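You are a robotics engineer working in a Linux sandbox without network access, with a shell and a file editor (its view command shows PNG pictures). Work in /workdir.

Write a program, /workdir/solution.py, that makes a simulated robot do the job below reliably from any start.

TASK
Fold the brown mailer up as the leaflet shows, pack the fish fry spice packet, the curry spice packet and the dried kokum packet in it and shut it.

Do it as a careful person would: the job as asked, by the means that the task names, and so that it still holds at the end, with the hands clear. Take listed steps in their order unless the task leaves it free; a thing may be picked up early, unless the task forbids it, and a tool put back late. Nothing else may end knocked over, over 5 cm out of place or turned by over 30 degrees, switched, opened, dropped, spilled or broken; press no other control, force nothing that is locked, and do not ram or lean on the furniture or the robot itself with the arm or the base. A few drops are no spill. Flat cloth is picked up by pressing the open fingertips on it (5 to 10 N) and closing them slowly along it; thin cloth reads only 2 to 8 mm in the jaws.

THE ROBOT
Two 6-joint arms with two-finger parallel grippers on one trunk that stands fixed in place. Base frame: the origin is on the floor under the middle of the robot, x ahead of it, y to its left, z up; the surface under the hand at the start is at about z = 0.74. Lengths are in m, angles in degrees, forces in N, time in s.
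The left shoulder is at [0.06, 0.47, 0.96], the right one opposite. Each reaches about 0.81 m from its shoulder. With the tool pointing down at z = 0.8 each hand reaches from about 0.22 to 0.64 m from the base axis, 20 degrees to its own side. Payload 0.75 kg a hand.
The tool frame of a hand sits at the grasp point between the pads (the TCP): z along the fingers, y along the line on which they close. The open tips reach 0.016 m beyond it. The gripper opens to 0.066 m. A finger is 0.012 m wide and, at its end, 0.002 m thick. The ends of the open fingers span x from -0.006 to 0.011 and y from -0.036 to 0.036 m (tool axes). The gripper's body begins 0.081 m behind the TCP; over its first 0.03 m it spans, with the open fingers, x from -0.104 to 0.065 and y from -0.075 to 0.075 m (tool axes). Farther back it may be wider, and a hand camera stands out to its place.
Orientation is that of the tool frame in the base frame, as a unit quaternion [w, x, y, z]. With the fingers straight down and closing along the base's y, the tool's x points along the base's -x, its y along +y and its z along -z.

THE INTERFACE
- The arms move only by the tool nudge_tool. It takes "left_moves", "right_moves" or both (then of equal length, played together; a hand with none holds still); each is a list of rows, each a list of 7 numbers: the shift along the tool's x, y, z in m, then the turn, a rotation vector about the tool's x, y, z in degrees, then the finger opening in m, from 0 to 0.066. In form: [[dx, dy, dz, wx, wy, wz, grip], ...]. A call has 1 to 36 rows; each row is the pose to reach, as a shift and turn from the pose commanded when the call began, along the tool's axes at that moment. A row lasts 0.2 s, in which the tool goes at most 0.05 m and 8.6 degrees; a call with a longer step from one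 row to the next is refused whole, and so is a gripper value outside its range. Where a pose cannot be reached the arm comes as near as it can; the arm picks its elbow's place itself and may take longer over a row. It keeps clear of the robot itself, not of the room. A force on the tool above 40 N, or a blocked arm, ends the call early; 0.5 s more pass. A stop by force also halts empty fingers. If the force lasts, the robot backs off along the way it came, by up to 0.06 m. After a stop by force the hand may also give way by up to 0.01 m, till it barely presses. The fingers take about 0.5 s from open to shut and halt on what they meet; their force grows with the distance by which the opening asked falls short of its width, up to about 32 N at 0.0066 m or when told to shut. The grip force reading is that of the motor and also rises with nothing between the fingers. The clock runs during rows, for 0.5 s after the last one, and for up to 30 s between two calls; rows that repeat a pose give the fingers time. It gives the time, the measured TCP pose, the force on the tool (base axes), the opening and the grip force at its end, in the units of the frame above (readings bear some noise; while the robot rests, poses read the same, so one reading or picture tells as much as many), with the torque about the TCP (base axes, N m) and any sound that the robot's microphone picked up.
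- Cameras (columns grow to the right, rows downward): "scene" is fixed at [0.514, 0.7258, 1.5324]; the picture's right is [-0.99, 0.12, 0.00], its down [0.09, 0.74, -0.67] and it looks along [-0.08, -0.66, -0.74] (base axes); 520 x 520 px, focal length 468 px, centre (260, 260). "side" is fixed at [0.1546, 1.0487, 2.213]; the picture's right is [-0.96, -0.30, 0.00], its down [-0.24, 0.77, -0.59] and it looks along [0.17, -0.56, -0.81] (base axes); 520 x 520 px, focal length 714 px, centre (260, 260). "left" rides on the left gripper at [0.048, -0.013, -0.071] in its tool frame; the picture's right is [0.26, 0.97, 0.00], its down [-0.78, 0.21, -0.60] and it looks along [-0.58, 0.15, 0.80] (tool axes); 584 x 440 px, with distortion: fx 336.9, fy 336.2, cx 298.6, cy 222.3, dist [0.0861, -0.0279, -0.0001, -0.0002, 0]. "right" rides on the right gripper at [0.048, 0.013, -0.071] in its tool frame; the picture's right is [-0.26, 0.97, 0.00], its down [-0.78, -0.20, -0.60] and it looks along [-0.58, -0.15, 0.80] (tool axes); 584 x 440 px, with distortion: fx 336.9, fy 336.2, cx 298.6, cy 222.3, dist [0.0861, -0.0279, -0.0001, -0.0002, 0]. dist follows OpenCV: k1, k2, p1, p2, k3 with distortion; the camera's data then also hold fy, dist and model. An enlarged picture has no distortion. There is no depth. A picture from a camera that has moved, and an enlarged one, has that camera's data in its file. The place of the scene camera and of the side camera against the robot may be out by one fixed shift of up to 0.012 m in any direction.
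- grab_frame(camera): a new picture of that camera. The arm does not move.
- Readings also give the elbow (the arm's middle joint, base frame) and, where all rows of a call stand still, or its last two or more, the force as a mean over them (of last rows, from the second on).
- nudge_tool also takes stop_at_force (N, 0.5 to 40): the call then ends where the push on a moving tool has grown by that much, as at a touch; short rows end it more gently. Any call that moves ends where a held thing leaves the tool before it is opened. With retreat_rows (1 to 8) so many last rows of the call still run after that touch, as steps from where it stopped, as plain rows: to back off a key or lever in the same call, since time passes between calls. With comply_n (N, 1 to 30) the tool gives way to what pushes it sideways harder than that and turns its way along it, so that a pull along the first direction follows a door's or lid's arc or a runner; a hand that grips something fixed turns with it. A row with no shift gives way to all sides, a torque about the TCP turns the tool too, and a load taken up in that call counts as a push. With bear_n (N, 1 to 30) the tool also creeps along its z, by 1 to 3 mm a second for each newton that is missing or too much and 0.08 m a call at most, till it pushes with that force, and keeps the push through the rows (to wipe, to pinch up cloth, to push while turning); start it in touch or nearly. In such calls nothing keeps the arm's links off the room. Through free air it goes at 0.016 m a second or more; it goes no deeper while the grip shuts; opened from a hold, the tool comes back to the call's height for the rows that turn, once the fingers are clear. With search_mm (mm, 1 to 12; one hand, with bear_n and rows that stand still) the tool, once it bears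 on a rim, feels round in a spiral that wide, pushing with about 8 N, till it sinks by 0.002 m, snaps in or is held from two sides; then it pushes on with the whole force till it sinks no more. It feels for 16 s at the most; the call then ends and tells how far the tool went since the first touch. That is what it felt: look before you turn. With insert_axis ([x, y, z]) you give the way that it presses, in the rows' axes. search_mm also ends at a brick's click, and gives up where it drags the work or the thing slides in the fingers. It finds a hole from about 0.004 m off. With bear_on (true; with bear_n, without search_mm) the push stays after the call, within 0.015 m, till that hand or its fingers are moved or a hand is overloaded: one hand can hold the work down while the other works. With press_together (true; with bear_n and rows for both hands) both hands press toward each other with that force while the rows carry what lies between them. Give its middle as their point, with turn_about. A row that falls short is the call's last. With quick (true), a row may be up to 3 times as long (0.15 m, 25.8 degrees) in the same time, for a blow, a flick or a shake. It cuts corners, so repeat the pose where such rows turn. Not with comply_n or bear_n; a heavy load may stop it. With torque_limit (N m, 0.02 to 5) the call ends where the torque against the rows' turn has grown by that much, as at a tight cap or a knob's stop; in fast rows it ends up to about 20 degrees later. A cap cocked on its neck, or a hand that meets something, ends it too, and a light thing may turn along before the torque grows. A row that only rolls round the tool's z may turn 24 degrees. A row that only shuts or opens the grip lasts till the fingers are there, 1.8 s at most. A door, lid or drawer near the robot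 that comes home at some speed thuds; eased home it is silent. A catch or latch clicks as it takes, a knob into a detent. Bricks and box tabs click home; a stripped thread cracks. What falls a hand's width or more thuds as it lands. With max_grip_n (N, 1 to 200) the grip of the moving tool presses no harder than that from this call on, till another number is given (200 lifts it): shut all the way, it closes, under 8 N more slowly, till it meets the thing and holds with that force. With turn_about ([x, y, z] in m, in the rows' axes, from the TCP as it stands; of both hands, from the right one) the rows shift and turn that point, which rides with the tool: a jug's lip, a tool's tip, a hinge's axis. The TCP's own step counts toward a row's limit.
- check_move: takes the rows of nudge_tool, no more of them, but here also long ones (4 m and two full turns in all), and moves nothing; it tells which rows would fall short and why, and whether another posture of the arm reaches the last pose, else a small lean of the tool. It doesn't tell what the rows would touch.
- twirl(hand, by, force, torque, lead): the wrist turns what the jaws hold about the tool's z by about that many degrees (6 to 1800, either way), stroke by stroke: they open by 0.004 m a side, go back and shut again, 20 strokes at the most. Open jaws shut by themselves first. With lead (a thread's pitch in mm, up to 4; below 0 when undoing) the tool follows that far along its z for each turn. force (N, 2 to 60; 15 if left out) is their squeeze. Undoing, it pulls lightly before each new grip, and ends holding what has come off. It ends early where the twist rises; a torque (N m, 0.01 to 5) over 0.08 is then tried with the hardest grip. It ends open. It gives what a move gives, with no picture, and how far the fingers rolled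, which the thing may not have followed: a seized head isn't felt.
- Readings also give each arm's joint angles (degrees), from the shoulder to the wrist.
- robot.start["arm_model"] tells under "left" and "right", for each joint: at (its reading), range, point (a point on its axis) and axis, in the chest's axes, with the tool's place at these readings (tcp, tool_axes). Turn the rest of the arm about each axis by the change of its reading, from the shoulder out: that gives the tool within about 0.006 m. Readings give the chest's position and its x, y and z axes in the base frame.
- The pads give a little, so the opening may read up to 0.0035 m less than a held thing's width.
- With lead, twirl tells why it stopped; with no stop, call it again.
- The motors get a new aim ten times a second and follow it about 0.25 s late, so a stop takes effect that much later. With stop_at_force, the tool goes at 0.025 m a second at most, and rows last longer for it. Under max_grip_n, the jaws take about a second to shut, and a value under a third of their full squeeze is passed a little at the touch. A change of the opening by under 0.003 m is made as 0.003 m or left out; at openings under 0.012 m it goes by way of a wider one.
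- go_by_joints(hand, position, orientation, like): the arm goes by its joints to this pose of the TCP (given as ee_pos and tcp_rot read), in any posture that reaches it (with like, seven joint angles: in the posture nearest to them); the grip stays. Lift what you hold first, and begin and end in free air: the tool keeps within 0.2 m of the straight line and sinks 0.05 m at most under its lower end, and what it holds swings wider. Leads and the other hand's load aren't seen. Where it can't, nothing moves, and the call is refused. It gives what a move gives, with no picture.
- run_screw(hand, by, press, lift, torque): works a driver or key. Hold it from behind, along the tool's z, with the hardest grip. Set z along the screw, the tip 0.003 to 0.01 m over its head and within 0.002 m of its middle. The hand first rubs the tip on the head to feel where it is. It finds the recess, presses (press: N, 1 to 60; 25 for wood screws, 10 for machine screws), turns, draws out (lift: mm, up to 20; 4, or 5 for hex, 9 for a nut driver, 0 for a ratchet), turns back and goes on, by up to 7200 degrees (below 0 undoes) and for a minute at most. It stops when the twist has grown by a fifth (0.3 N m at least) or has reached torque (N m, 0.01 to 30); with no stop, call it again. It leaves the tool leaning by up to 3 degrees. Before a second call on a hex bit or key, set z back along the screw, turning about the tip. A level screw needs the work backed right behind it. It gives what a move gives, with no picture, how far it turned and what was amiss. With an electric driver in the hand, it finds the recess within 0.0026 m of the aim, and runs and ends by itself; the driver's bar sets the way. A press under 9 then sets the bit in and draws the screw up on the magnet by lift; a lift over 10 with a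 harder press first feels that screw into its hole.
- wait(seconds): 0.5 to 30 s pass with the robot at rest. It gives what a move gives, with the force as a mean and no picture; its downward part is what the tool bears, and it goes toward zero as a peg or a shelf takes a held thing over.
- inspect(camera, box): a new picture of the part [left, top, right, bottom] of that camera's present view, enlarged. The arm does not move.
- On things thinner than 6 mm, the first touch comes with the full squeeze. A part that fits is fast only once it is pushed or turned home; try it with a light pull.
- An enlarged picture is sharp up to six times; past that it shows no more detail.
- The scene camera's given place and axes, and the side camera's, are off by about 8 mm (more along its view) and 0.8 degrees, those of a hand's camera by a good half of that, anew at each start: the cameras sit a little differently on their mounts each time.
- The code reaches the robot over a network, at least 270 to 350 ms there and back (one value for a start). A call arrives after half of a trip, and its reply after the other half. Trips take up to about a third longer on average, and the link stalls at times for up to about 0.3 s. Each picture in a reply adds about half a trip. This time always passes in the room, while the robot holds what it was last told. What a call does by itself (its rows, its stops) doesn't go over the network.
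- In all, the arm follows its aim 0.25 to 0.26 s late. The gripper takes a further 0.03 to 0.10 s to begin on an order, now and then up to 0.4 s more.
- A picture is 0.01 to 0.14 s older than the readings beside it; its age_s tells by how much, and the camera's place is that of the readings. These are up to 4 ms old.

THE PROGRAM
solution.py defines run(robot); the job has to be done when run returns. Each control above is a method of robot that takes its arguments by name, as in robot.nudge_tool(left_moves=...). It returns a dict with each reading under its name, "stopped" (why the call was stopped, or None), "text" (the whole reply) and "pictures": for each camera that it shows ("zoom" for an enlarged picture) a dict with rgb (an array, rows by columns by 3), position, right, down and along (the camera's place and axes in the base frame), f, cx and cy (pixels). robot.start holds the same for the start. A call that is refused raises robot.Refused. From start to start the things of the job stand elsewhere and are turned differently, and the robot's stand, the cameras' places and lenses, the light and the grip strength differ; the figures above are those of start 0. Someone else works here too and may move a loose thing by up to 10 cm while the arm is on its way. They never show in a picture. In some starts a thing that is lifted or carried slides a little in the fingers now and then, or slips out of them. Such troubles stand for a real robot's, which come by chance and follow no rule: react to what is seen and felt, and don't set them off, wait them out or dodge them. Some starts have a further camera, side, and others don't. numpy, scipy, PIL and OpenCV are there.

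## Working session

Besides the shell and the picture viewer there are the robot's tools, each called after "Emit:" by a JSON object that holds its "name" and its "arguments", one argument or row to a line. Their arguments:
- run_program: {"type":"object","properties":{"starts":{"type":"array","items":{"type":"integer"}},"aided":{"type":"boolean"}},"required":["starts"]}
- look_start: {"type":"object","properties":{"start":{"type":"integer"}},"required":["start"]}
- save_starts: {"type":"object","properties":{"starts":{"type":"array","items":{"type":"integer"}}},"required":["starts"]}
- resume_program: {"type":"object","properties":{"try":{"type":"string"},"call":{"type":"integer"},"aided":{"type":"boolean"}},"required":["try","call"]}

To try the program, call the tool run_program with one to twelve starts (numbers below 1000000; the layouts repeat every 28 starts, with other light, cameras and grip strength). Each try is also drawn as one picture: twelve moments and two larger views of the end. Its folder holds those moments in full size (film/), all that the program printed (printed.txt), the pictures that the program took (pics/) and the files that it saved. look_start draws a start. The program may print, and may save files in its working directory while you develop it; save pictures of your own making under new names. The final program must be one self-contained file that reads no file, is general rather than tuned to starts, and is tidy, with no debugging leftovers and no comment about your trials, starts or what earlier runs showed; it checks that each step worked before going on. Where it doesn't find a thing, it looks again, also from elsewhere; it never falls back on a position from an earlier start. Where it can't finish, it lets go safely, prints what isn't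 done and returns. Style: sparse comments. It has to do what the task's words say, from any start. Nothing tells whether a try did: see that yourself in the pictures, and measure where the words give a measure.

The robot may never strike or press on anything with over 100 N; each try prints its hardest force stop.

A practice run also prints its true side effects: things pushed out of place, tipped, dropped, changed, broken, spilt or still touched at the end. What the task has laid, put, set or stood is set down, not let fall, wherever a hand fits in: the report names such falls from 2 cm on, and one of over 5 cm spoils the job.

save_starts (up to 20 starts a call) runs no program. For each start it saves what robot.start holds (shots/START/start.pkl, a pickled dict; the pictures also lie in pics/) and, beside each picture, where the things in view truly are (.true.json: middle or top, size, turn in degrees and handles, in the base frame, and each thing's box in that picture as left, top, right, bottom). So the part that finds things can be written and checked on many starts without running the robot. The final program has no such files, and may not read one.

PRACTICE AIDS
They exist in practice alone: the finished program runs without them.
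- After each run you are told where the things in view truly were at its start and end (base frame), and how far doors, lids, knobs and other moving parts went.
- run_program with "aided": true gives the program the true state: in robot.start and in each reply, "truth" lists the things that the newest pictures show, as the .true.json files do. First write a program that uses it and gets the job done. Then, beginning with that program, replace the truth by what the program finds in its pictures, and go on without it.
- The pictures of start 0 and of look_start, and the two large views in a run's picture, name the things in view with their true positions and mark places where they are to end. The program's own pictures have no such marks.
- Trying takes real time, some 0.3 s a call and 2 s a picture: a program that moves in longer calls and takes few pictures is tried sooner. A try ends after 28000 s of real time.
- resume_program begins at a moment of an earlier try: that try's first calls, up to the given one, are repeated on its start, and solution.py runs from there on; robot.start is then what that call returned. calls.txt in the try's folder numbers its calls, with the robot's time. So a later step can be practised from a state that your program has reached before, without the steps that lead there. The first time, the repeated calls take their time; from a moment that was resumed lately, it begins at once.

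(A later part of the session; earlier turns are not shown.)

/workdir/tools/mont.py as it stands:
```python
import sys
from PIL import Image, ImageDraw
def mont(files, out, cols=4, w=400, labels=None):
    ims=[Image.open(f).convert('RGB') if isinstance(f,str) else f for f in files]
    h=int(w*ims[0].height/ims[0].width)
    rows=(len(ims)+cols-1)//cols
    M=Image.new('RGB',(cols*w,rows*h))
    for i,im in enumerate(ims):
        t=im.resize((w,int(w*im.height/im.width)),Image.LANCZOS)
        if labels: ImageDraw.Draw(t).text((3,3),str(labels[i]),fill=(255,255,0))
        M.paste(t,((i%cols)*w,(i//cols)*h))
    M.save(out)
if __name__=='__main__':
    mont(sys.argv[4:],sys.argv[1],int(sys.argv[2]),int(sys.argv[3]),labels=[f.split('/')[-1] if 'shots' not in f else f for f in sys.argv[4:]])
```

```bash
cd /workdir && cat runs/083_start25/notes.txt | cut -c1-260; cat runs/083_start25/log.txt | cut -c1-220 | head -70; ls runs/083_start25/pics; cat tools/v.py
```

```text
322 644s >> right_wing
328 look r 108/m92 3 5 1.7 front=90(90) back=90(90) lid=5(4) tuck=75(74) lfe=90(89) lbe=90(90) lout=90(90) ltop=91(95) lin=90(84) lwing=95(95)? rfe=90 rbe=89 rout=90 rtop=90 rin=89 rwing=-7(-8)
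hold off [-3.  4.  7.]
331 -45 | 331 103 0 1/1 front=90 lbe=90 lfe=89 lid=4 lin=84 lout=90 ltop=95 lwing=95 rbe=90 rtop=94 rwing=-8
333 -10 | 331 104 0 1/0 front=90 lbe=90 lfe=89 lin=84 lout=90 ltop=95 lwing=95 rbe=90 rout=90 rtop=94 rwing=-2
335 20 | 329 104 -1 0/0 front=90 lbe=90 lfe=90 lin=84 lout=90 ltop=95 lwing=95 rbe=90 rout=90 rtop=94 rwing=12
337 45 | 323 104 0 -3/0 front=90 lbe=90 lfe=90 lin=84 lout=90 ltop=95 lwing=95 rbe=90 rout=90 rtop=94 rwing=13
339 70 | 321 103 0 -4/0 front=90 lbe=90 lfe=90 lin=84 lout=90 ltop=95 lwing=95 rbe=90 rout=90 rtop=94 rwing=12
341 90 | 320 103 -1 -5/0 front=90 lbe=90 lfe=90 lid=23 lin=84 lout=90 ltop=95 lwing=95 rbe=90 rtop=94 rwing=12
343 110 | 319 103 -1 -5/0 front=90 lbe=90 lfe=90 lid=21 lin=84 lout=90 ltop=95 lwing=95 rbe=90 rtop=94 rwing=10
345 135 | 319 103 -1 -6/0 front=90 lbe=90 lfe=90 lid=17 lin=84 lout=90 ltop=95 lwing=95 rbe=90 rtop=94 rwing=5
347 flap pinched 0.0 | 319 103 -1 -6/0 lbe=90 lfe=90 lid=5 lin=84 lout=90 ltop=95 lwing=95 rbe=90 rtop=94 rwing=2 tuck=73
348 flap free | 314 103 -1 -8/0 front=90 lbe=90 lfe=90 lid=5 lin=84 lout=90 ltop=95 lwing=95 rbe=90 rtop=94 rwing=2
350 look r 23/26/40/m77/m60/m14 1 5 1.7 front=90(90) back=90(91) lid=6(5) tuck=70(73) lfe=90(90) lbe=90(90) lout=90(90) ltop=91(95) lin=90(84) lwing=93(95)? rfe=90 rbe=89 rout=90 rtop=90 rin=89
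353 -45 | 308 102 -1 -12/0 front=90 lbe=90 lfe=90 lid=5 lin=84 lout=90 ltop=95 lwing=95 rbe=90 rtop=94
355 -10 | 308 102 -1 -12/0 front=90 lbe=90 lfe=90 lin=84 lout=90 ltop=95 lwing=95 rbe=90 rout=90 rtop=94
357 20 | 307 102 -1 -12/0 front=90 lbe=90 lfe=90 lin=84 lout=90 ltop=95 lwing=95 rbe=90 rout=90 rtop=94 rwing=13
359 45 | 304 102 -1 -14/0 lbe=90 lfe=90 lin=84 lout=90 ltop=95 lwing=95 rbe=90 rin=85 rout=90 rtop=94 rwing=29
361 70 | 303 102 0 -14/0 lbe=90 lfe=90 lin=84 lout=90 ltop=95 lwing=95 rbe=90 rin=85 rout=90 rtop=94 rwing=59
363 90 | 303 102 0 -15/0 lbe=90 lfe=90 lin=84 lout=90 ltop=95 lwing=95 rbe=90 rin=85 rout=90 rtop=94 rwing=95
365 110 | 303 102 0 -14/0 lbe=90 lfe=90 lin=84 lout=90 ltop=95 lwing=95 rbe=90 rin=85 rtop=94 rwing=114
367 135 | 305 103 -1 -13/0 lbe=90 lfe=90 lin=84 lout=90 ltop=95 lwing=95 rbe=90 rtop=94 rwing=133 tuck=73
369 flap pinched 4.7 | 305 103 0 -14/0 lbe=90 lfe=90 lid=9 lin=84 lout=90 ltop=95 lwing=95 rbe=90 rtop=94 rwing=172 tuck=73
370 flap free | 305 103 -1 -13/0 front=90 lbe=90 lfe=90 lin=84 lout=90 ltop=95 lwing=95 rbe=90 rout=90 rtop=94 rwing=94
373 716s >> shut
## 322 644s >> right_wing
323 646s l [297 207 913] [-1  0 -2] F [ 3 -2 -1] w0.0  | 332 102 -1 2/0 lfe=90 lid=4 ltop=92 lwing=95 rbe=90 rfe=90 rin=85 rout=90 rtop=94 rwing=-8 tuck=74
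324 647s l [297 206 836] [-1  0  0] F [ 1 -2  1] w0.0  | 332 102 -1 2/0 lbe=90 lfe=90 lin=87 lout=90 ltop=92 lwing=95 rfe=90 rin=85 rout=90 rtop=94 rwing=-8
325 648s l [296 205 831] [-2 -1  3] F [-3 -2 23] w0.0  | 332 102 -1 2/0 lbe=90 lfe=90 lin=84 lout=90 ltop=95 lwing=95 rfe=90 rin=85 rout=90 rtop=94 rwing=-8
326 650s l [296 207 831] [-2  1  0] F [-1 -4 10] w0.0  | 332 102 2 2/1 lbe=90 lfe=90 lin=84 lout=90 ltop=95 lwing=95 rfe=90 rin=85 rout=90 rtop=94 rwing=-8
327 653s r [262 -76 925] [0 0 0] F [ 1  3 -1] w65.8  | 331 103 1 1/1 back=90 front=90 lbe=90 lfe=89 lid=4 lin=84 lout=90 ltop=95 lwing=95 rwing=-8 tuck=74
## 328 look r 108/m92 3 5 1.7 front=90(90) back=90(90) lid=5(4) tuck=75(74) lfe=90(89) lbe=90(90) lout=90(90) ltop=91(95) lin=90(84) lwing=95(95)? rfe=90 rbe=89 rout=90 rtop=90 rin=89 rwing=-7(-8)
## hold off [-3.  4.  7.]
329 657s r [426 -76 902] [ 1 -2  2] F [-3 -3  1] w0.0  | 331 103 1 1/1 back=90 front=90 lbe=90 lfe=89 lid=4 lin=84 lout=90 ltop=95 lwing=95 rwing=-8 tuck=74
330 659s r [421 -25 882] [-1 -1  2] F [-2 -3  1] w0.0  | 331 103 0 1/1 front=90 lbe=90 lfe=89 lid=4 lin=84 lout=90 ltop=95 lwing=95 rbe=90 rtop=94 rwing=-8
## 331 -45 | 331 103 0 1/1 front=90 lbe=90 lfe=89 lid=4 lin=84 lout=90 ltop=95 lwing=95 rbe=90 rtop=94 rwing=-8
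332 661s r [399 -43 877] [ 2 -1  1] F [ 4  2 -2] w0.0  | 331 104 0 1/0 front=90 lbe=90 lfe=89 lin=84 lout=90 ltop=95 lwing=95 rbe=90 rout=90 rtop=94 rwing=-2
## 333 -10 | 331 104 0 1/0 front=90 lbe=90 lfe=89 lin=84 lout=90 ltop=95 lwing=95 rbe=90 rout=90 rtop=94 rwing=-2
334 663s r [384 -44 874] [ 0 -1  0] F [ 3  2 -2] w28.3  | 329 104 -1 0/0 front=90 lbe=90 lfe=90 lin=84 lout=90 ltop=95 lwing=95 rbe=90 rout=90 rtop=94 rwing=12
## 335 20 | 329 104 -1 0/0 front=90 lbe=90 lfe=90 lin=84 lout=90 ltop=95 lwing=95 rbe=90 rout=90 rtop=94 rwing=12
336 665s r [372 -33 874] [-2 -1  2] F [2 0 0] w48.4  | 323 104 -1 -3/0 front=90 lbe=90 lfe=90 lin=84 lout=90 ltop=95 lwing=95 rbe=90 rout=90 rtop=94 rwing=13
## 337 45 | 323 104 0 -3/0 front=90 lbe=90 lfe=90 lin=84 lout=90 ltop=95 lwing=95 rbe=90 rout=90 rtop=94 rwing=13
338 667s r [372 -15 875] [ 3 -2  3] F [-1 -5  2] w55.9  | 321 103 -1 -4/0 front=90 lbe=90 lfe=90 lin=84 lout=90 ltop=95 lwing=95 rbe=90 rout=90 rtop=94 rwing=12
## 339 70 | 321 103 0 -4/0 front=90 lbe=90 lfe=90 lin=84 lout=90 ltop=95 lwing=95 rbe=90 rout=90 rtop=94 rwing=12
340 669s r [373   0 875] [ 5 -3  4] F [-1 -4  2] w55.9  | 320 103 -1 -5/0 front=90 lbe=90 lfe=90 lid=23 lin=84 lout=90 ltop=95 lwing=95 rbe=90 rtop=94 rwing=12
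## 341 90 | 320 103 -1 -5/0 front=90 lbe=90 lfe=90 lid=23 lin=84 lout=90 ltop=95 lwing=95 rbe=90 rtop=94 rwing=12
342 671s r [376  13 875] [ 6 -3  3] F [ 0 -4  1] w49.4  | 319 103 -1 -5/0 front=90 lbe=90 lfe=90 lid=21 lin=84 lout=90 ltop=95 lwing=95 rbe=90 rtop=94 rwing=10
## 343 110 | 319 103 -1 -5/0 front=90 lbe=90 lfe=90 lid=21 lin=84 lout=90 ltop=95 lwing=95 rbe=90 rtop=94 rwing=10
344 673s r [378  23 875] [ 5 -3  2] F [-2 -3  1] w32.2  | 319 103 -1 -5/0 front=90 lbe=90 lfe=90 lid=17 lin=84 lout=90 ltop=95 lwing=95 rbe=90 rtop=94 rwing=5
## 345 135 | 319 103 -1 -6/0 front=90 lbe=90 lfe=90 lid=17 lin=84 lout=90 ltop=95 lwing=95 rbe=90 rtop=94 rwing=5
346 675s r [377  24 875] [ 5 -3  2] F [ 0 -4  1] w32.2  | 319 103 -1 -6/0 front=90 lbe=90 lfe=90 lid=17 lin=84 lout=90 ltop=95 lwing=95 rbe=90 rtop=94 rwing=5
347 677s r [379  23 875] [0 0 2] F [-2 -2  0] w0.0  | 319 103 -1 -6/0 lbe=90 lfe=90 lid=5 lin=84 lout=90 ltop=95 lwing=95 rbe=90 rtop=94 rwing=2 tuck=73
## 347 flap pinched 0.0 | 319 103 -1 -6/0 lbe=90 lfe=90 lid=5 lin=84 lout=90 ltop=95 lwing=95 rbe=90 rtop=94 rwing=2 tuck=73
348 680s r [371 -48 893] [ 0 -1  1] F [ 2  4 -2] w54.6  | 314 103 -1 -8/0 front=90 lbe=90 lfe=90 lid=5 lin=84 lout=90 ltop=95 lwing=95 rbe=90 rtop=94 rwing=2
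## 348 flap free | 314 103 -1 -8/0 front=90 lbe=90 lfe=90 lid=5 lin=84 lout=90 ltop=95 lwing=95 rbe=90 rtop=94 rwing=2
349 683s r [264 -80 924] [0 0 0] F [ 2  4 -1] w65.5  | 308 102 -1 -12/0 back=91 front=90 lbe=90 lfe=90 lid=5 lin=84 lout=90 ltop=95 lwing=95 tuck=73
## 350 look r 23/26/40/m77/m60/m14 1 5 1.7 front=90(90) back=90(91) lid=6(5) tuck=70(73) lfe=90(90) lbe=90(90) lout=90(90) ltop=91(95) lin=90(84) lwing=93(95)? rfe=90 rbe=89 rout=90 rtop=90 rin=89
351 687s r [355 -91 902] [1 0 1] F [-1 -2  1] w0.0  | 308 102 -1 -12/0 back=91 front=90 lbe=90 lfe=90 lid=5 lin=84 lout=90 ltop=95 lwing=95 tuck=73
352 689s r [363 -42 882] [0 0 2] F [-1 -3  1] w0.0  | 308 102 -1 -12/0 front=90 lbe=90 lfe=90 lid=5 lin=84 lout=90 ltop=95 lwing=95 rbe=90 rtop=94
## 353 -45 | 308 102 -1 -12/0 front=90 lbe=90 lfe=90 lid=5 lin=84 lout=90 ltop=95 lwing=95 rbe=90 rtop=94
354 692s r [335 -55 877] [ 0 -1  1] F [ 2  2 -2] w0.0  | 308 102 -1 -12/0 front=90 lbe=90 lfe=90 lin=84 lout=90 ltop=95 lwing=95 rbe=90 rout=90 rtop=94
## 355 -10 | 308 102 -1 -12/0 front=90 lbe=90 lfe=90 lin=84 lout=90 ltop=95 lwing=95 rbe=90 rout=90 rtop=94
356 694s r [323 -52 874] [ 1 -1  1] F [ 3  1 -1] w28.3  | 307 102 -1 -12/0 front=90 lbe=90 lfe=90 lin=84 lout=90 ltop=95 lwing=95 rbe=90 rout=90 rtop=94 rwing=13
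## 357 20 | 307 102 -1 -12/0 front=90 lbe=90 lfe=90 lin=84 lout=90 ltop=95 lwing=95 rbe=90 rout=90 rtop=94 rwing=13
358 696s r [315 -39 873] [ 0 -1  1] F [ 0 -5  2] w48.1  | 304 102 -1 -14/0 lbe=90 lfe=90 lin=84 lout=90 ltop=95 lwing=95 rbe=90 rin=85 rout=90 rtop=94 rwing=29
## 359 45 | 304 102 -1 -14/0 lbe=90 lfe=90 lin=84 lout=90 ltop=95 lwing=95 rbe=90 rin=85 rout=90 rtop=94 rwing=29
360 698s r [317 -20 873] [ 2 -2  2] F [ 0 -5  2] w55.9  | 303 102 0 -14/0 lbe=90 lfe=90 lin=84 lout=90 ltop=95 lwing=95 rbe=90 rin=85 rout=90 rtop=94 rwing=58
## 361 70 | 303 102 0 -14/0 lbe=90 lfe=90 lin=84 lout=90 ltop=95 lwing=95 rbe=90 rin=85 rout=90 rtop=94 rwing=59
362 700s r [317  -3 873] [0 0 2] F [-2 -4  1] w56.2  | 303 102 0 -15/0 lbe=90 lfe=90 lin=84 lout=90 ltop=95 lwing=95 rbe=90 rin=85 rout=90 rtop=94 rwing=94
## 363 90 | 303 102 0 -15/0 lbe=90 lfe=90 lin=84 lout=90 ltop=95 lwing=95 rbe=90 rin=85 rout=90 rtop=94 rwing=95
364 702s r [322   8 873] [ 0 -1  1] F [-2 -4  1] w49.1  | 303 102 0 -14/0 lbe=90 lfe=90 lin=84 lout=90 ltop=95 lwing=95 rbe=90 rin=85 rtop=94 rwing=114
## 365 110 | 303 102 0 -14/0 lbe=90 lfe=90 lin=84 lout=90 ltop=95 lwing=95 rbe=90 rin=85 rtop=94 rwing=114
366 704s r [327  19 873] [0 0 1] F [-2 -3  2] w31.7  | 305 103 -1 -13/0 lbe=90 lfe=90 lin=84 lout=90 ltop=95 lwing=95 rbe=90 rtop=94 rwing=135 tuck=73
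## 367 135 | 305 103 -1 -13/0 lbe=90 lfe=90 lin=84 lout=90 ltop=95 lwing=95 rbe=90 rtop=94 rwing=133 tuck=73
368 706s r [327  19 873] [0 0 0] F [-2 -3  1] w33.5  | 305 103 -1 -13/0 lbe=90 lfe=90 lin=84 lout=90 ltop=95 lwing=95 rbe=90 rtop=94 rwing=133 tuck=73
369 708s r [327  19 874] [-5  4  1] F [ 0  4 -5] w4.7  | 305 103 0 -14/0 lbe=90 lfe=90 lid=9 lin=84 lout=90 ltop=95 lwing=95 rbe=90 rtop=94 rwing=172 tuck=73
## 369 flap pinched 4.7 | 305 103 0 -14/0 lbe=90 lfe=90 lid=9 lin=84 lout=90 ltop=95 lwing=95 rbe=90 rtop=94 rwing=172 tuck=73
370 711s r [308 -53 892] [-1 -1  1] F [ 2  2 -2] w55.4  | 305 103 -1 -13/0 front=90 lbe=90 lfe=90 lin=84 lout=90 ltop=95 lwing=95 rbe=90 rout=90 rtop=94 rwing=94
## 370 flap free | 305 103 -1 -13/0 front=90 lbe=90 lfe=90 lin=84 lout=90 ltop=95 lwing=95 rbe=90 rout=90 rtop=94 rwing=94
371 713s l [296 208 860] [0 0 0] F [ 0  1 -3] w0.0  | 305 103 -1 -13/0 front=90 lbe=90 lfe=90 lid=3 lin=85 lout=90 ltop=95 lwing=95 rtop=94 rwing=94 tuck=73
372 716s r [ 301 -220  983] [1 0 3] F [ 0  0 -2] w66.0  | 305 103 -1 -13/0 back=90 front=90 lbe=90 lfe=90 lid=3 lin=85 lout=90 ltop=95 lwing=95 rwing=94 tuck=73
## 373 716s >> shut
377_right.json
377_right.png
380_right.json
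380_right.png
382_right.json
382_right.png
384_right.json
384_right.png
386_right.json
386_right.png
388_right.json
388_right.png
390_right.json
390_right.png
393_right.json
393_right.png
395_right.json
395_right.png
400_right.json
400_right.png
403_right.json
403_right.png
405_right.json
405_right.png
407_right.json
407_right.png
409_right.json
409_right.png
411_right.json
411_right.png
413_right.json
413_right.png
415_right.json
415_right.png
417_right.json
417_right.png
424_zoom.json
424_zoom.png
import sys,pickle,glob,time,json; sys.path.insert(0,'/workdir/tools')
for f in sorted(glob.glob('/workdir/src/[a-x]*.py')): exec(compile(open(f).read(),f,'exec'))
from PIL import Image
from mont import mont
np.set_printoptions(precision=4,suppress=True,linewidth=200)
def shots(tag): return pickle.load(open(sorted(glob.glob(f'/workdir/runs/{tag}*'))[-1]+'/shots.pkl','rb'))
def draw(pic,k=2):
    im=cv2.resize(pic.rgb,None,fx=k,fy=k); ends,nr,use,pl,odds,pred=pic.shown
    for e,n,u,p,o,d in zip(ends,nr,use,pl,odds,pred):
        if np.abs(e).max()>2000: continue
        hit=u and (np.abs(p-d)<2.5)[o>1].any(); a,b=((e+n*d+.5)*k).astype(int)
        cv2.line(im,tuple(a),tuple(b),(0,255,0) if hit else (255,0,0) if u else (0,80,255),1)
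    return Image.fromarray(im)
def truth(n):
    return {t['name']:t for f in glob.glob(f'/workdir/shots/{n}/pics/*.true.json') for t in json.load(open(f))['things']}
BEFORE=[]; SHOTS=[]
def note(*a): pass
Scene.report=lambda s,a:None
class Replay:
    def __init__(s,state): s.start=state; s.shot=None
    def grab_frame(s,camera): return {'pictures':{camera:s.shot}}
```

```bash
cd /workdir && python3 -c "
from PIL import Image
n=[380,382,384,386,388,390,405,407,409]
W=584;H=440
im=Image.new('RGB',(W*3,H*3))
for i,k in enumerate(n): im.paste(Image.open(f'runs/083_start25/pics/{k}_right.png'),((i%3)*W,(i//3)*H))
im.save('view/m1.png')"; cat src/b_model.py; python3 tools/wings.py 080; cat tools/wings.py
```

```text
# ---------------------------------------------------------------- the mailer's shape

def die_cut():
    """Panels of the flat blank: parent, a point on the crease, its axis, outline.

    The frame's origin is the middle of the base; x runs from front to back, y to the left.
    """
    def rect(x0, x1, y0, y1):
        return [(x0, y0), (x1, y0), (x1, y1), (x0, y1)]

    panels = {
        'base': (None, None, None, rect(-0.0515, 0.0515, -0.103, 0.103)),
        'front': ('base', (-0.0515, 0), (0, 1), rect(-0.125, -0.0515, -0.1, 0.1)),
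        'back': ('base', (0.0515, 0), (0, -1), rect(0.0515, 0.125, -0.1, 0.1)),
        'lid': ('back', (0.125, 0), (0, -1), rect(0.125, 0.224, -0.0924, 0.0924)),
        'tuck': ('lid', (0.224, 0), (0, -1), [(0.224, -0.088), (0.272, -0.088), (0.286, -0.082), (0.292, -0.068),
                                              (0.292, 0.068), (0.286, 0.082), (0.272, 0.088), (0.224, 0.088)]),
    }
    ear = [(0.0545, 0.1), (0.1225, 0.1), (0.1225, 0.12), (0.105, 0.148), (0.0545, 0.148)]
    for n, s in (('l', 1), ('r', -1)):
        for name, parent, outline in (
                ('fe', 'front', [(-x, y) for x, y in ear]),
                ('be', 'back', ear),
                ('out', 'base', rect(-0.053, 0.053, 0.1032, 0.1763)),
                ('top', n + 'out', rect(-0.049, 0.049, 0.1763, 0.1833)),
                ('in', n + 'top', [(-0.049, 0.1833), (0.049, 0.1833), (0.0465, 0.2555), (-0.0465, 0.2555)]),
                ('wing', 'lid', [(0.127, 0.0924), (0.217, 0.0924), (0.194, 0.156), (0.17, 0.155), (0.143, 0.126)])):
            panels[n + name] = (parent, (0, s * outline[0][1]), (s, 0), [(x, s * y) for x, y in outline])
    return panels


PANELS = die_cut()
HALF = 0.0015


def frames(angles):
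    """Turn and shift of each panel, for crease angles in degrees."""
    result = {'base': (np.eye(3), UP * HALF)}
    for name, (parent, point, axis, _) in PANELS.items():
        if parent:
            axes, shift = result[parent]
            turn, point = rot(np.radians(angles.get(name, 0)) * np.array([*axis, 0])), np.array([*point, 0])
            result[name] = (axes @ turn, shift + axes @ (point - turn @ point))
    return result


def on(angles, name, x, y, z=0.0):
    """Where a point of the flat blank gets to."""
    axes, shift = frames(angles)[name]
    return axes @ [x, y, z] + shift
080_start17 | left_wing F-4 -5 20 e-1 -2  2 yaw 2→3 n1 | right_wing F-4  2 20 e-3  2  0 yaw 3→1 n1
/080_start2 | left_wing F2 6 5 e 2 -2  0 yaw 3→4 n1 | right_wing F-4  3 22 e-2  1  0 yaw 4→4 n1
080_start21 | left_wing F2 5 7 e 1 -3  0 yaw 1→2 n1 | right_wing F-1 -1 20 e-3  1  1 yaw 2→0 n1
080_start22 | left_wing F0 2 8 e-1 -2  0 yaw 3→3 n1 | right_wing F 0  0 12 e-3  3  0 yaw 3→2 n1
080_start23 | left_wing F2 4 8 e-2 -1  0 yaw 2→3 n1 | right_wing F-1  0 12 e-2  2  0 yaw 3→3 n1
080_start25 | left_wing F2 3 8 e 0 -4  0 yaw 2→2 n1 | right_wing F 2 -4 12 e-1  1  0 yaw 2→-4 n3
080_start26 | left_wing F3 5 7 e 1 -2  0 yaw 2→3 n1 | right_wing F-6  6 26 e-2  1  0 yaw 3→2 n1
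080_start27 | left_wing F2 5 6 e 1 -4  0 yaw 2→3 n1 | right_wing F-5  5 23 e-5  0  0 yaw 3→2 n1
import sys,glob,re
for pre in sys.argv[1:]:
  for d in sorted(glob.glob('/workdir/runs/'+pre+'*')):
    t=open(d+'/log.txt').read()
    if '>> right_wing' not in t: continue
    o=[]
    for a,b,h in(('left_wing','right_wing','r'),('right_wing','shut','l')):
        pre_,s=t.split('>> '+a)[0],t.split('>> '+a)[1].split('>> '+b)[0]
        k=s.split('flap pinched')[0].splitlines()
        hold=[l for l in (pre_.splitlines()+k) if re.match(r'\d+ \d+s '+h,l)][-1]
        yaws=[m[1] for l in s.splitlines() if re.match(r'\d+ \d+s',l) for m in [re.search(r'\| \S+ \S+ \S+ (\S+)/',l)] if m]
        o.append('%s F%s e%s yaw %s→%s n%d'%(a,re.search(r'F \[(.*?)\]',hold)[1],re.search(r'\] \[(.*?)\] F',hold)[1],yaws[0] if yaws else '',yaws[-1] if yaws else '',s.count('flap pinched')))
    print(d[-11:],*o,sep=' | ')
```

View /workdir/view/m1.png

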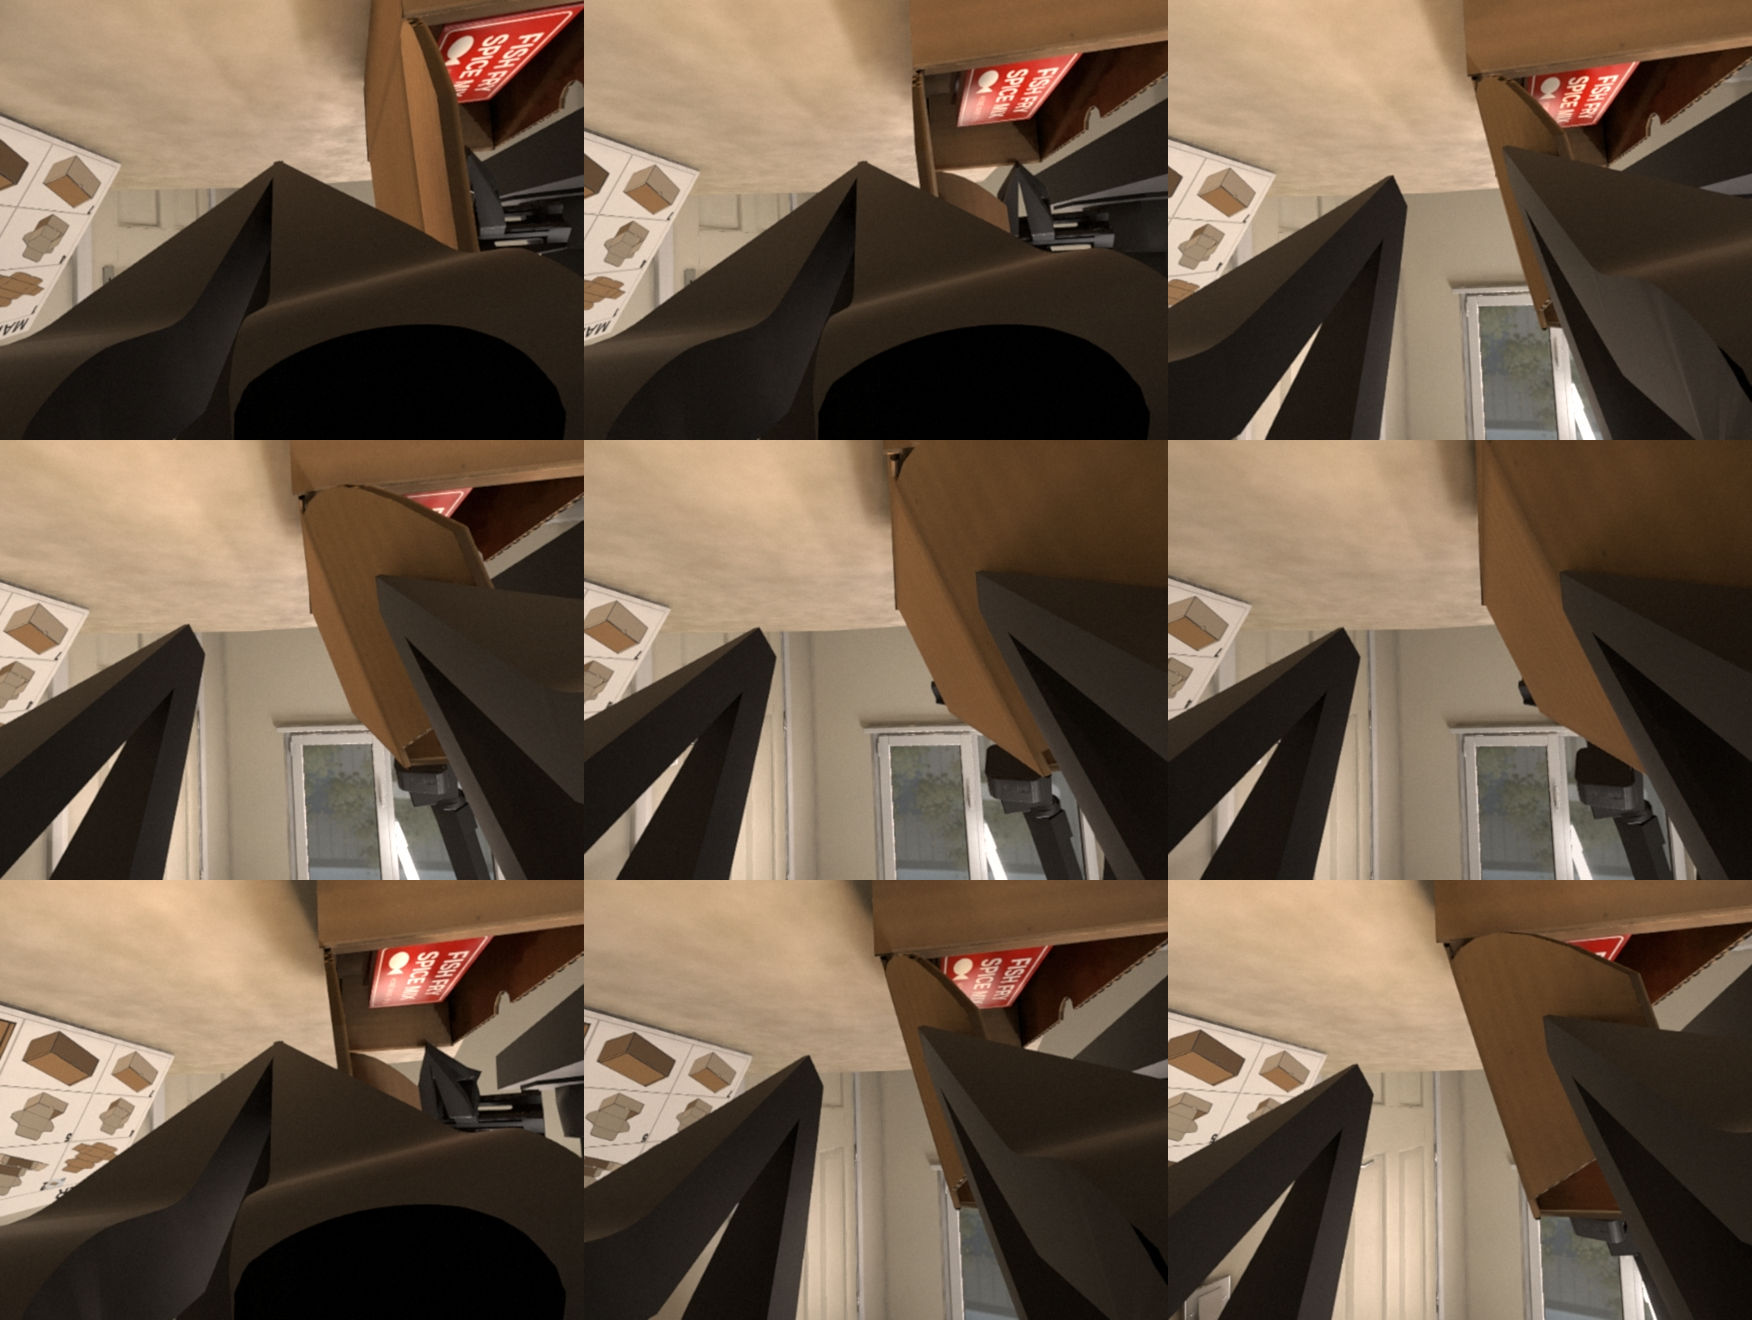

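```bash
cd /workdir && cat tools/c.py; cat tools/dry.py; cat sm; sed -n 283,296p src/m_steps.py
```

```text
# clearances of designed poses, in the mailer's frame
exec(open('/workdir/tools/v.py').read())
import model as Mo, b as Bb
from scipy.spatial import cKDTree
def job(pose):
    j=Job(Replay(pickle.load(open('/workdir/shots/0/start.pkl','rb')))); j.scene.x[30:33]=pose; return j
def local(j,pose): R=rot_z(-j.scene.pose[2]); return R@(pose[0]-j.place([0,0,0])),R@pose[1],pose[2]
def cl(j,arm,pose,A,skip=.012,lim=12,other=None):
    p,R,w=local(j,pose); d=Mo.clear(p,R,w,A,arm.name,skip); q=arm.solve(*pose[:2]); X=pose[0]+Mo.cloud(w,arm.name)[0]@pose[1].T
    d['plat']=np.maximum(X[:,0]-.175,X[:,2]-.83).min()
    if other: o=j.left if arm is j.right else j.right; d['hand']=cKDTree(other[0]+Mo.cloud(other[2],o.name)[0]@other[1].T).query(X)[0].min()-.005
    return ' '.join('%s=%.0f'%(n,v*1e3) for n,v in d.items() if v*1e3<lim)+' | '+('NO IK' if q is None else ' '.join('%.0f'%x for x in q[2:]))
import sys,pickle,json,glob,os,numpy as np
sys.path.insert(0,'/workdir/tools')
from b import *
class Fake:
    class Refused(Exception): pass
    def __init__(s,n):
        s.start=pickle.load(open(f'/workdir/shots/{n}/start.pkl','rb'))
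        s.T={t['name']:t for f in glob.glob(f'/workdir/shots/{n}/pics/*.true.json') for t in json.load(open(f))['things']}
        s.c={h:(np.array(s.start[h+'_ee_pos']),quatR(s.start[h+'_tcp_rot'])) for h in SIDE}; s.w={h:.066 for h in SIDE}; s.n=0; s.t=0; s.job=None
    def rep(s):
        r=dict(s.start); s.n+=1; r['stopped']=None; r['clock']=s.t; r['heard']='click'
        for h in SIDE:
            a=getattr(s.job,h); p,R,w=a.aim; x,y,z,k=Rot.from_matrix(R).as_quat()
            r[h+'_ee_pos']=list(p); r[h+'_tcp_rot']=[k,x,y,z]; r[h+'_width']=max(w,.055 if getattr(s,'packing',0) else .008 if any(x.name in('drag_home','take_wall') for x in __import__('traceback').extract_stack()) else .0055); r[h+'_joint angles']=list(np.insert(a.q,2,0))
        return r
    def nudge_tool(s,left_moves=None,right_moves=None,**k):
        m=left_moves or right_moves; s.t+=len(m)*.2+.85; assert len(m)<=36
        return s.rep()
    def go_by_joints(s,hand,**k):
        s.t+=2; a=getattr(s.job,hand); a.aim=(*a.links(a.q)[:2],a.aim[2]); return s.rep()
    def wait(s,seconds): s.t+=seconds; return s.rep()
    def grab_frame(s,camera): s.t+=.5; return {'pictures':{camera:s.start['pictures'][camera]}}
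    def inspect(s,camera,box): return s.grab_frame(camera)
def dry(n,hook=None):
    os.makedirs('/tmp/dry',exist_ok=True); os.chdir('/tmp/dry'); f=Fake(n); G={}
    exec(compile(open('/workdir/solution.py').read(),'solution.py','exec'),G); G['RESUME']=None; G['TRIES']=0
    init=G['Job'].__init__
    def i2(s,r): init(s,r); f.job=s
    G['Job'].__init__=i2
    def look(s,arm,shift=0,turn=0,**k):
        f.t+=.8
        if not hasattr(f,'found'): f.found=1; m=f.T['brown mailer']; s.expect_pose((*m['centre'][:2],(m['yaw']+180)%180-90))
        s.cov*=1e-4
        for a,v in k.items():
            if a in s.CREASES: s.expect(1,**{a:v[-1]})
        return True
    def packet(s,name,height):
        f.packing=len(f.job.packed)<2 or height<.76
        if height>.7525 or abs(height-.751)<1e-4: return np.array([*f.job.place((0,0,.02)),90]),1
        t=[v for a,v in f.T.items() if a.startswith(name)][0]; return np.array([*t['centre'],t['yaw']]),1
    G['Scene'].packet=packet; G['Scene'].snap=lambda s,a:None; G['WANT']={}
    pull=G['Job'].pull
    def pull2(s,spot):
        pull(s,spot); t=min((v for a,v in f.T.items() if 'packet' in a),key=lambda v:np.linalg.norm(v['centre']-spot[:3])); t['centre']=[*s.right.aim[0][:2],.752]
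    G['Job'].pull=pull2
    G['Scene'].look=look; G['print']=lambda *a,**k:print(*a,**k) if 'file' in k else None
    import model; from scipy.spatial import cKDTree
    W={}; play=G['Rig'].play
    def body(a,pose,h=.012):
        p,R,w=pose; C=model.cloud(w,a.name,h)[0]; X=p+C@R.T; q=ik(a.name,p,R)
        if q is None: return X,X
        e,wr=fk(a.name,q)[2:]; return X,np.linspace(e,wr,12)
    def play2(rig,moves,**k):
        st=[l for l in open('notes.txt') if '>>' in l][-1].split()[-1]; ln=[x.lineno for x in __import__('traceback').extract_stack() if x.name==st]
        for a,(s0,rows) in moves.items():
            o=rig.left if a is rig.right else rig.right
            for i in list(range(0,len(rows),2))+[len(rows)-1]:
                X,F=body(a,rows[i]); Y,H=body(o,moves[o][1][min(i,len(moves[o][1])-1)] if o in moves else o.aim)
                d={'platform':np.maximum(X[:,0]-.175,X[:,2]-.83).min()-.005,'hands':min(cKDTree(Y).query(X)[0].min(),cKDTree(H).query(X)[0].min()-.03,cKDTree(Y).query(F)[0].min()-.03)-.012}
                for n,v in d.items():
                    if v<0: key=(st,*ln,a.name[0],n); W[key]=min(W.get(key,0),round(v*1e3))
        play(rig,moves,**k)
    if len(sys.argv)<4: G['Rig'].play=play2
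    if hook: hook(G,f)
    G['run'](f); t=open('notes.txt').read()
    L=[l.strip() for l in open('log.txt') if l.startswith('LEAN')]
    return f,(t[t.find('FAILED'):].strip() if 'FAILED' in t else '')+(f' {len(L)}x '+max(L,key=lambda l:float(l.split()[2])) if L else '')+(f' {W}' if W else '')
if __name__=='__main__':
    K=set()
    for n in (range(28) if sys.argv[1]=='all' else map(int,sys.argv[1:])):
        f,e=dry(n)
        k=e[e.find("[('"):][:60] if 'FAILED' in e else e[4:16]
        if e and k not in K or sys.argv[1]!='all' or n==0: K.add(k); print(n,f.n,'calls %.0f s'%f.t,e)
#!/usr/bin/env python3
# ./sm RUNPREFIX: one summary per start
import sys,glob,re
for d in sorted(glob.glob('/workdir/runs/'+sys.argv[1]+'*')):
    L=open(d+'/notes.txt').read().splitlines(); st=[(l.split()[-1],int(l.split()[1][:-1])) for l in L if '>>' in l]
    U=dict(find=21,back_wall=140,front_wall=85,hold_front=11,left_ears=30,left_side=33,left_latch=38,right_ears=46,right_flap=23,right_side=36,right_latch=32,pack=95,fold_tuck=41,left_wing=17,right_wing=28,shut=38)
    slow=['%s:%d'%(a,u-t) for (a,t),(_,u) in zip(st,st[1:]) if u-t>U.get(a,0)+8]
    print(d.split('/')[-1],st[-1],*slow)
    for l in L:
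        if re.match('TROUBLE|FAILED|BAD',l): print('    ',l[:170])
        self.mark('front held')  #dev
        self.right.go(self.right.aim, push=-UP * 18)
        back = path[max(0, np.searchsorted(angles, 66) - 1):][::-1]
        arm.go(*back, (back[-1][0] + clear + UP * 0.07, *back[-1][1:]), step=0.02)
        self.scene.expect(15, lfe=5, rfe=-5)
        self.look(arm, (-0.02, 0.03, 0.04), -100, 45, 0.3, front=(15, 40, 60, 80))

    def front_wall(self):
        self.doubts = dict(front=(0, 20, 50, 78))
        sweeps = 0
        for _ in range(7):
            if self.folded:
                break
            self.bring(self.WORK, 2)
```

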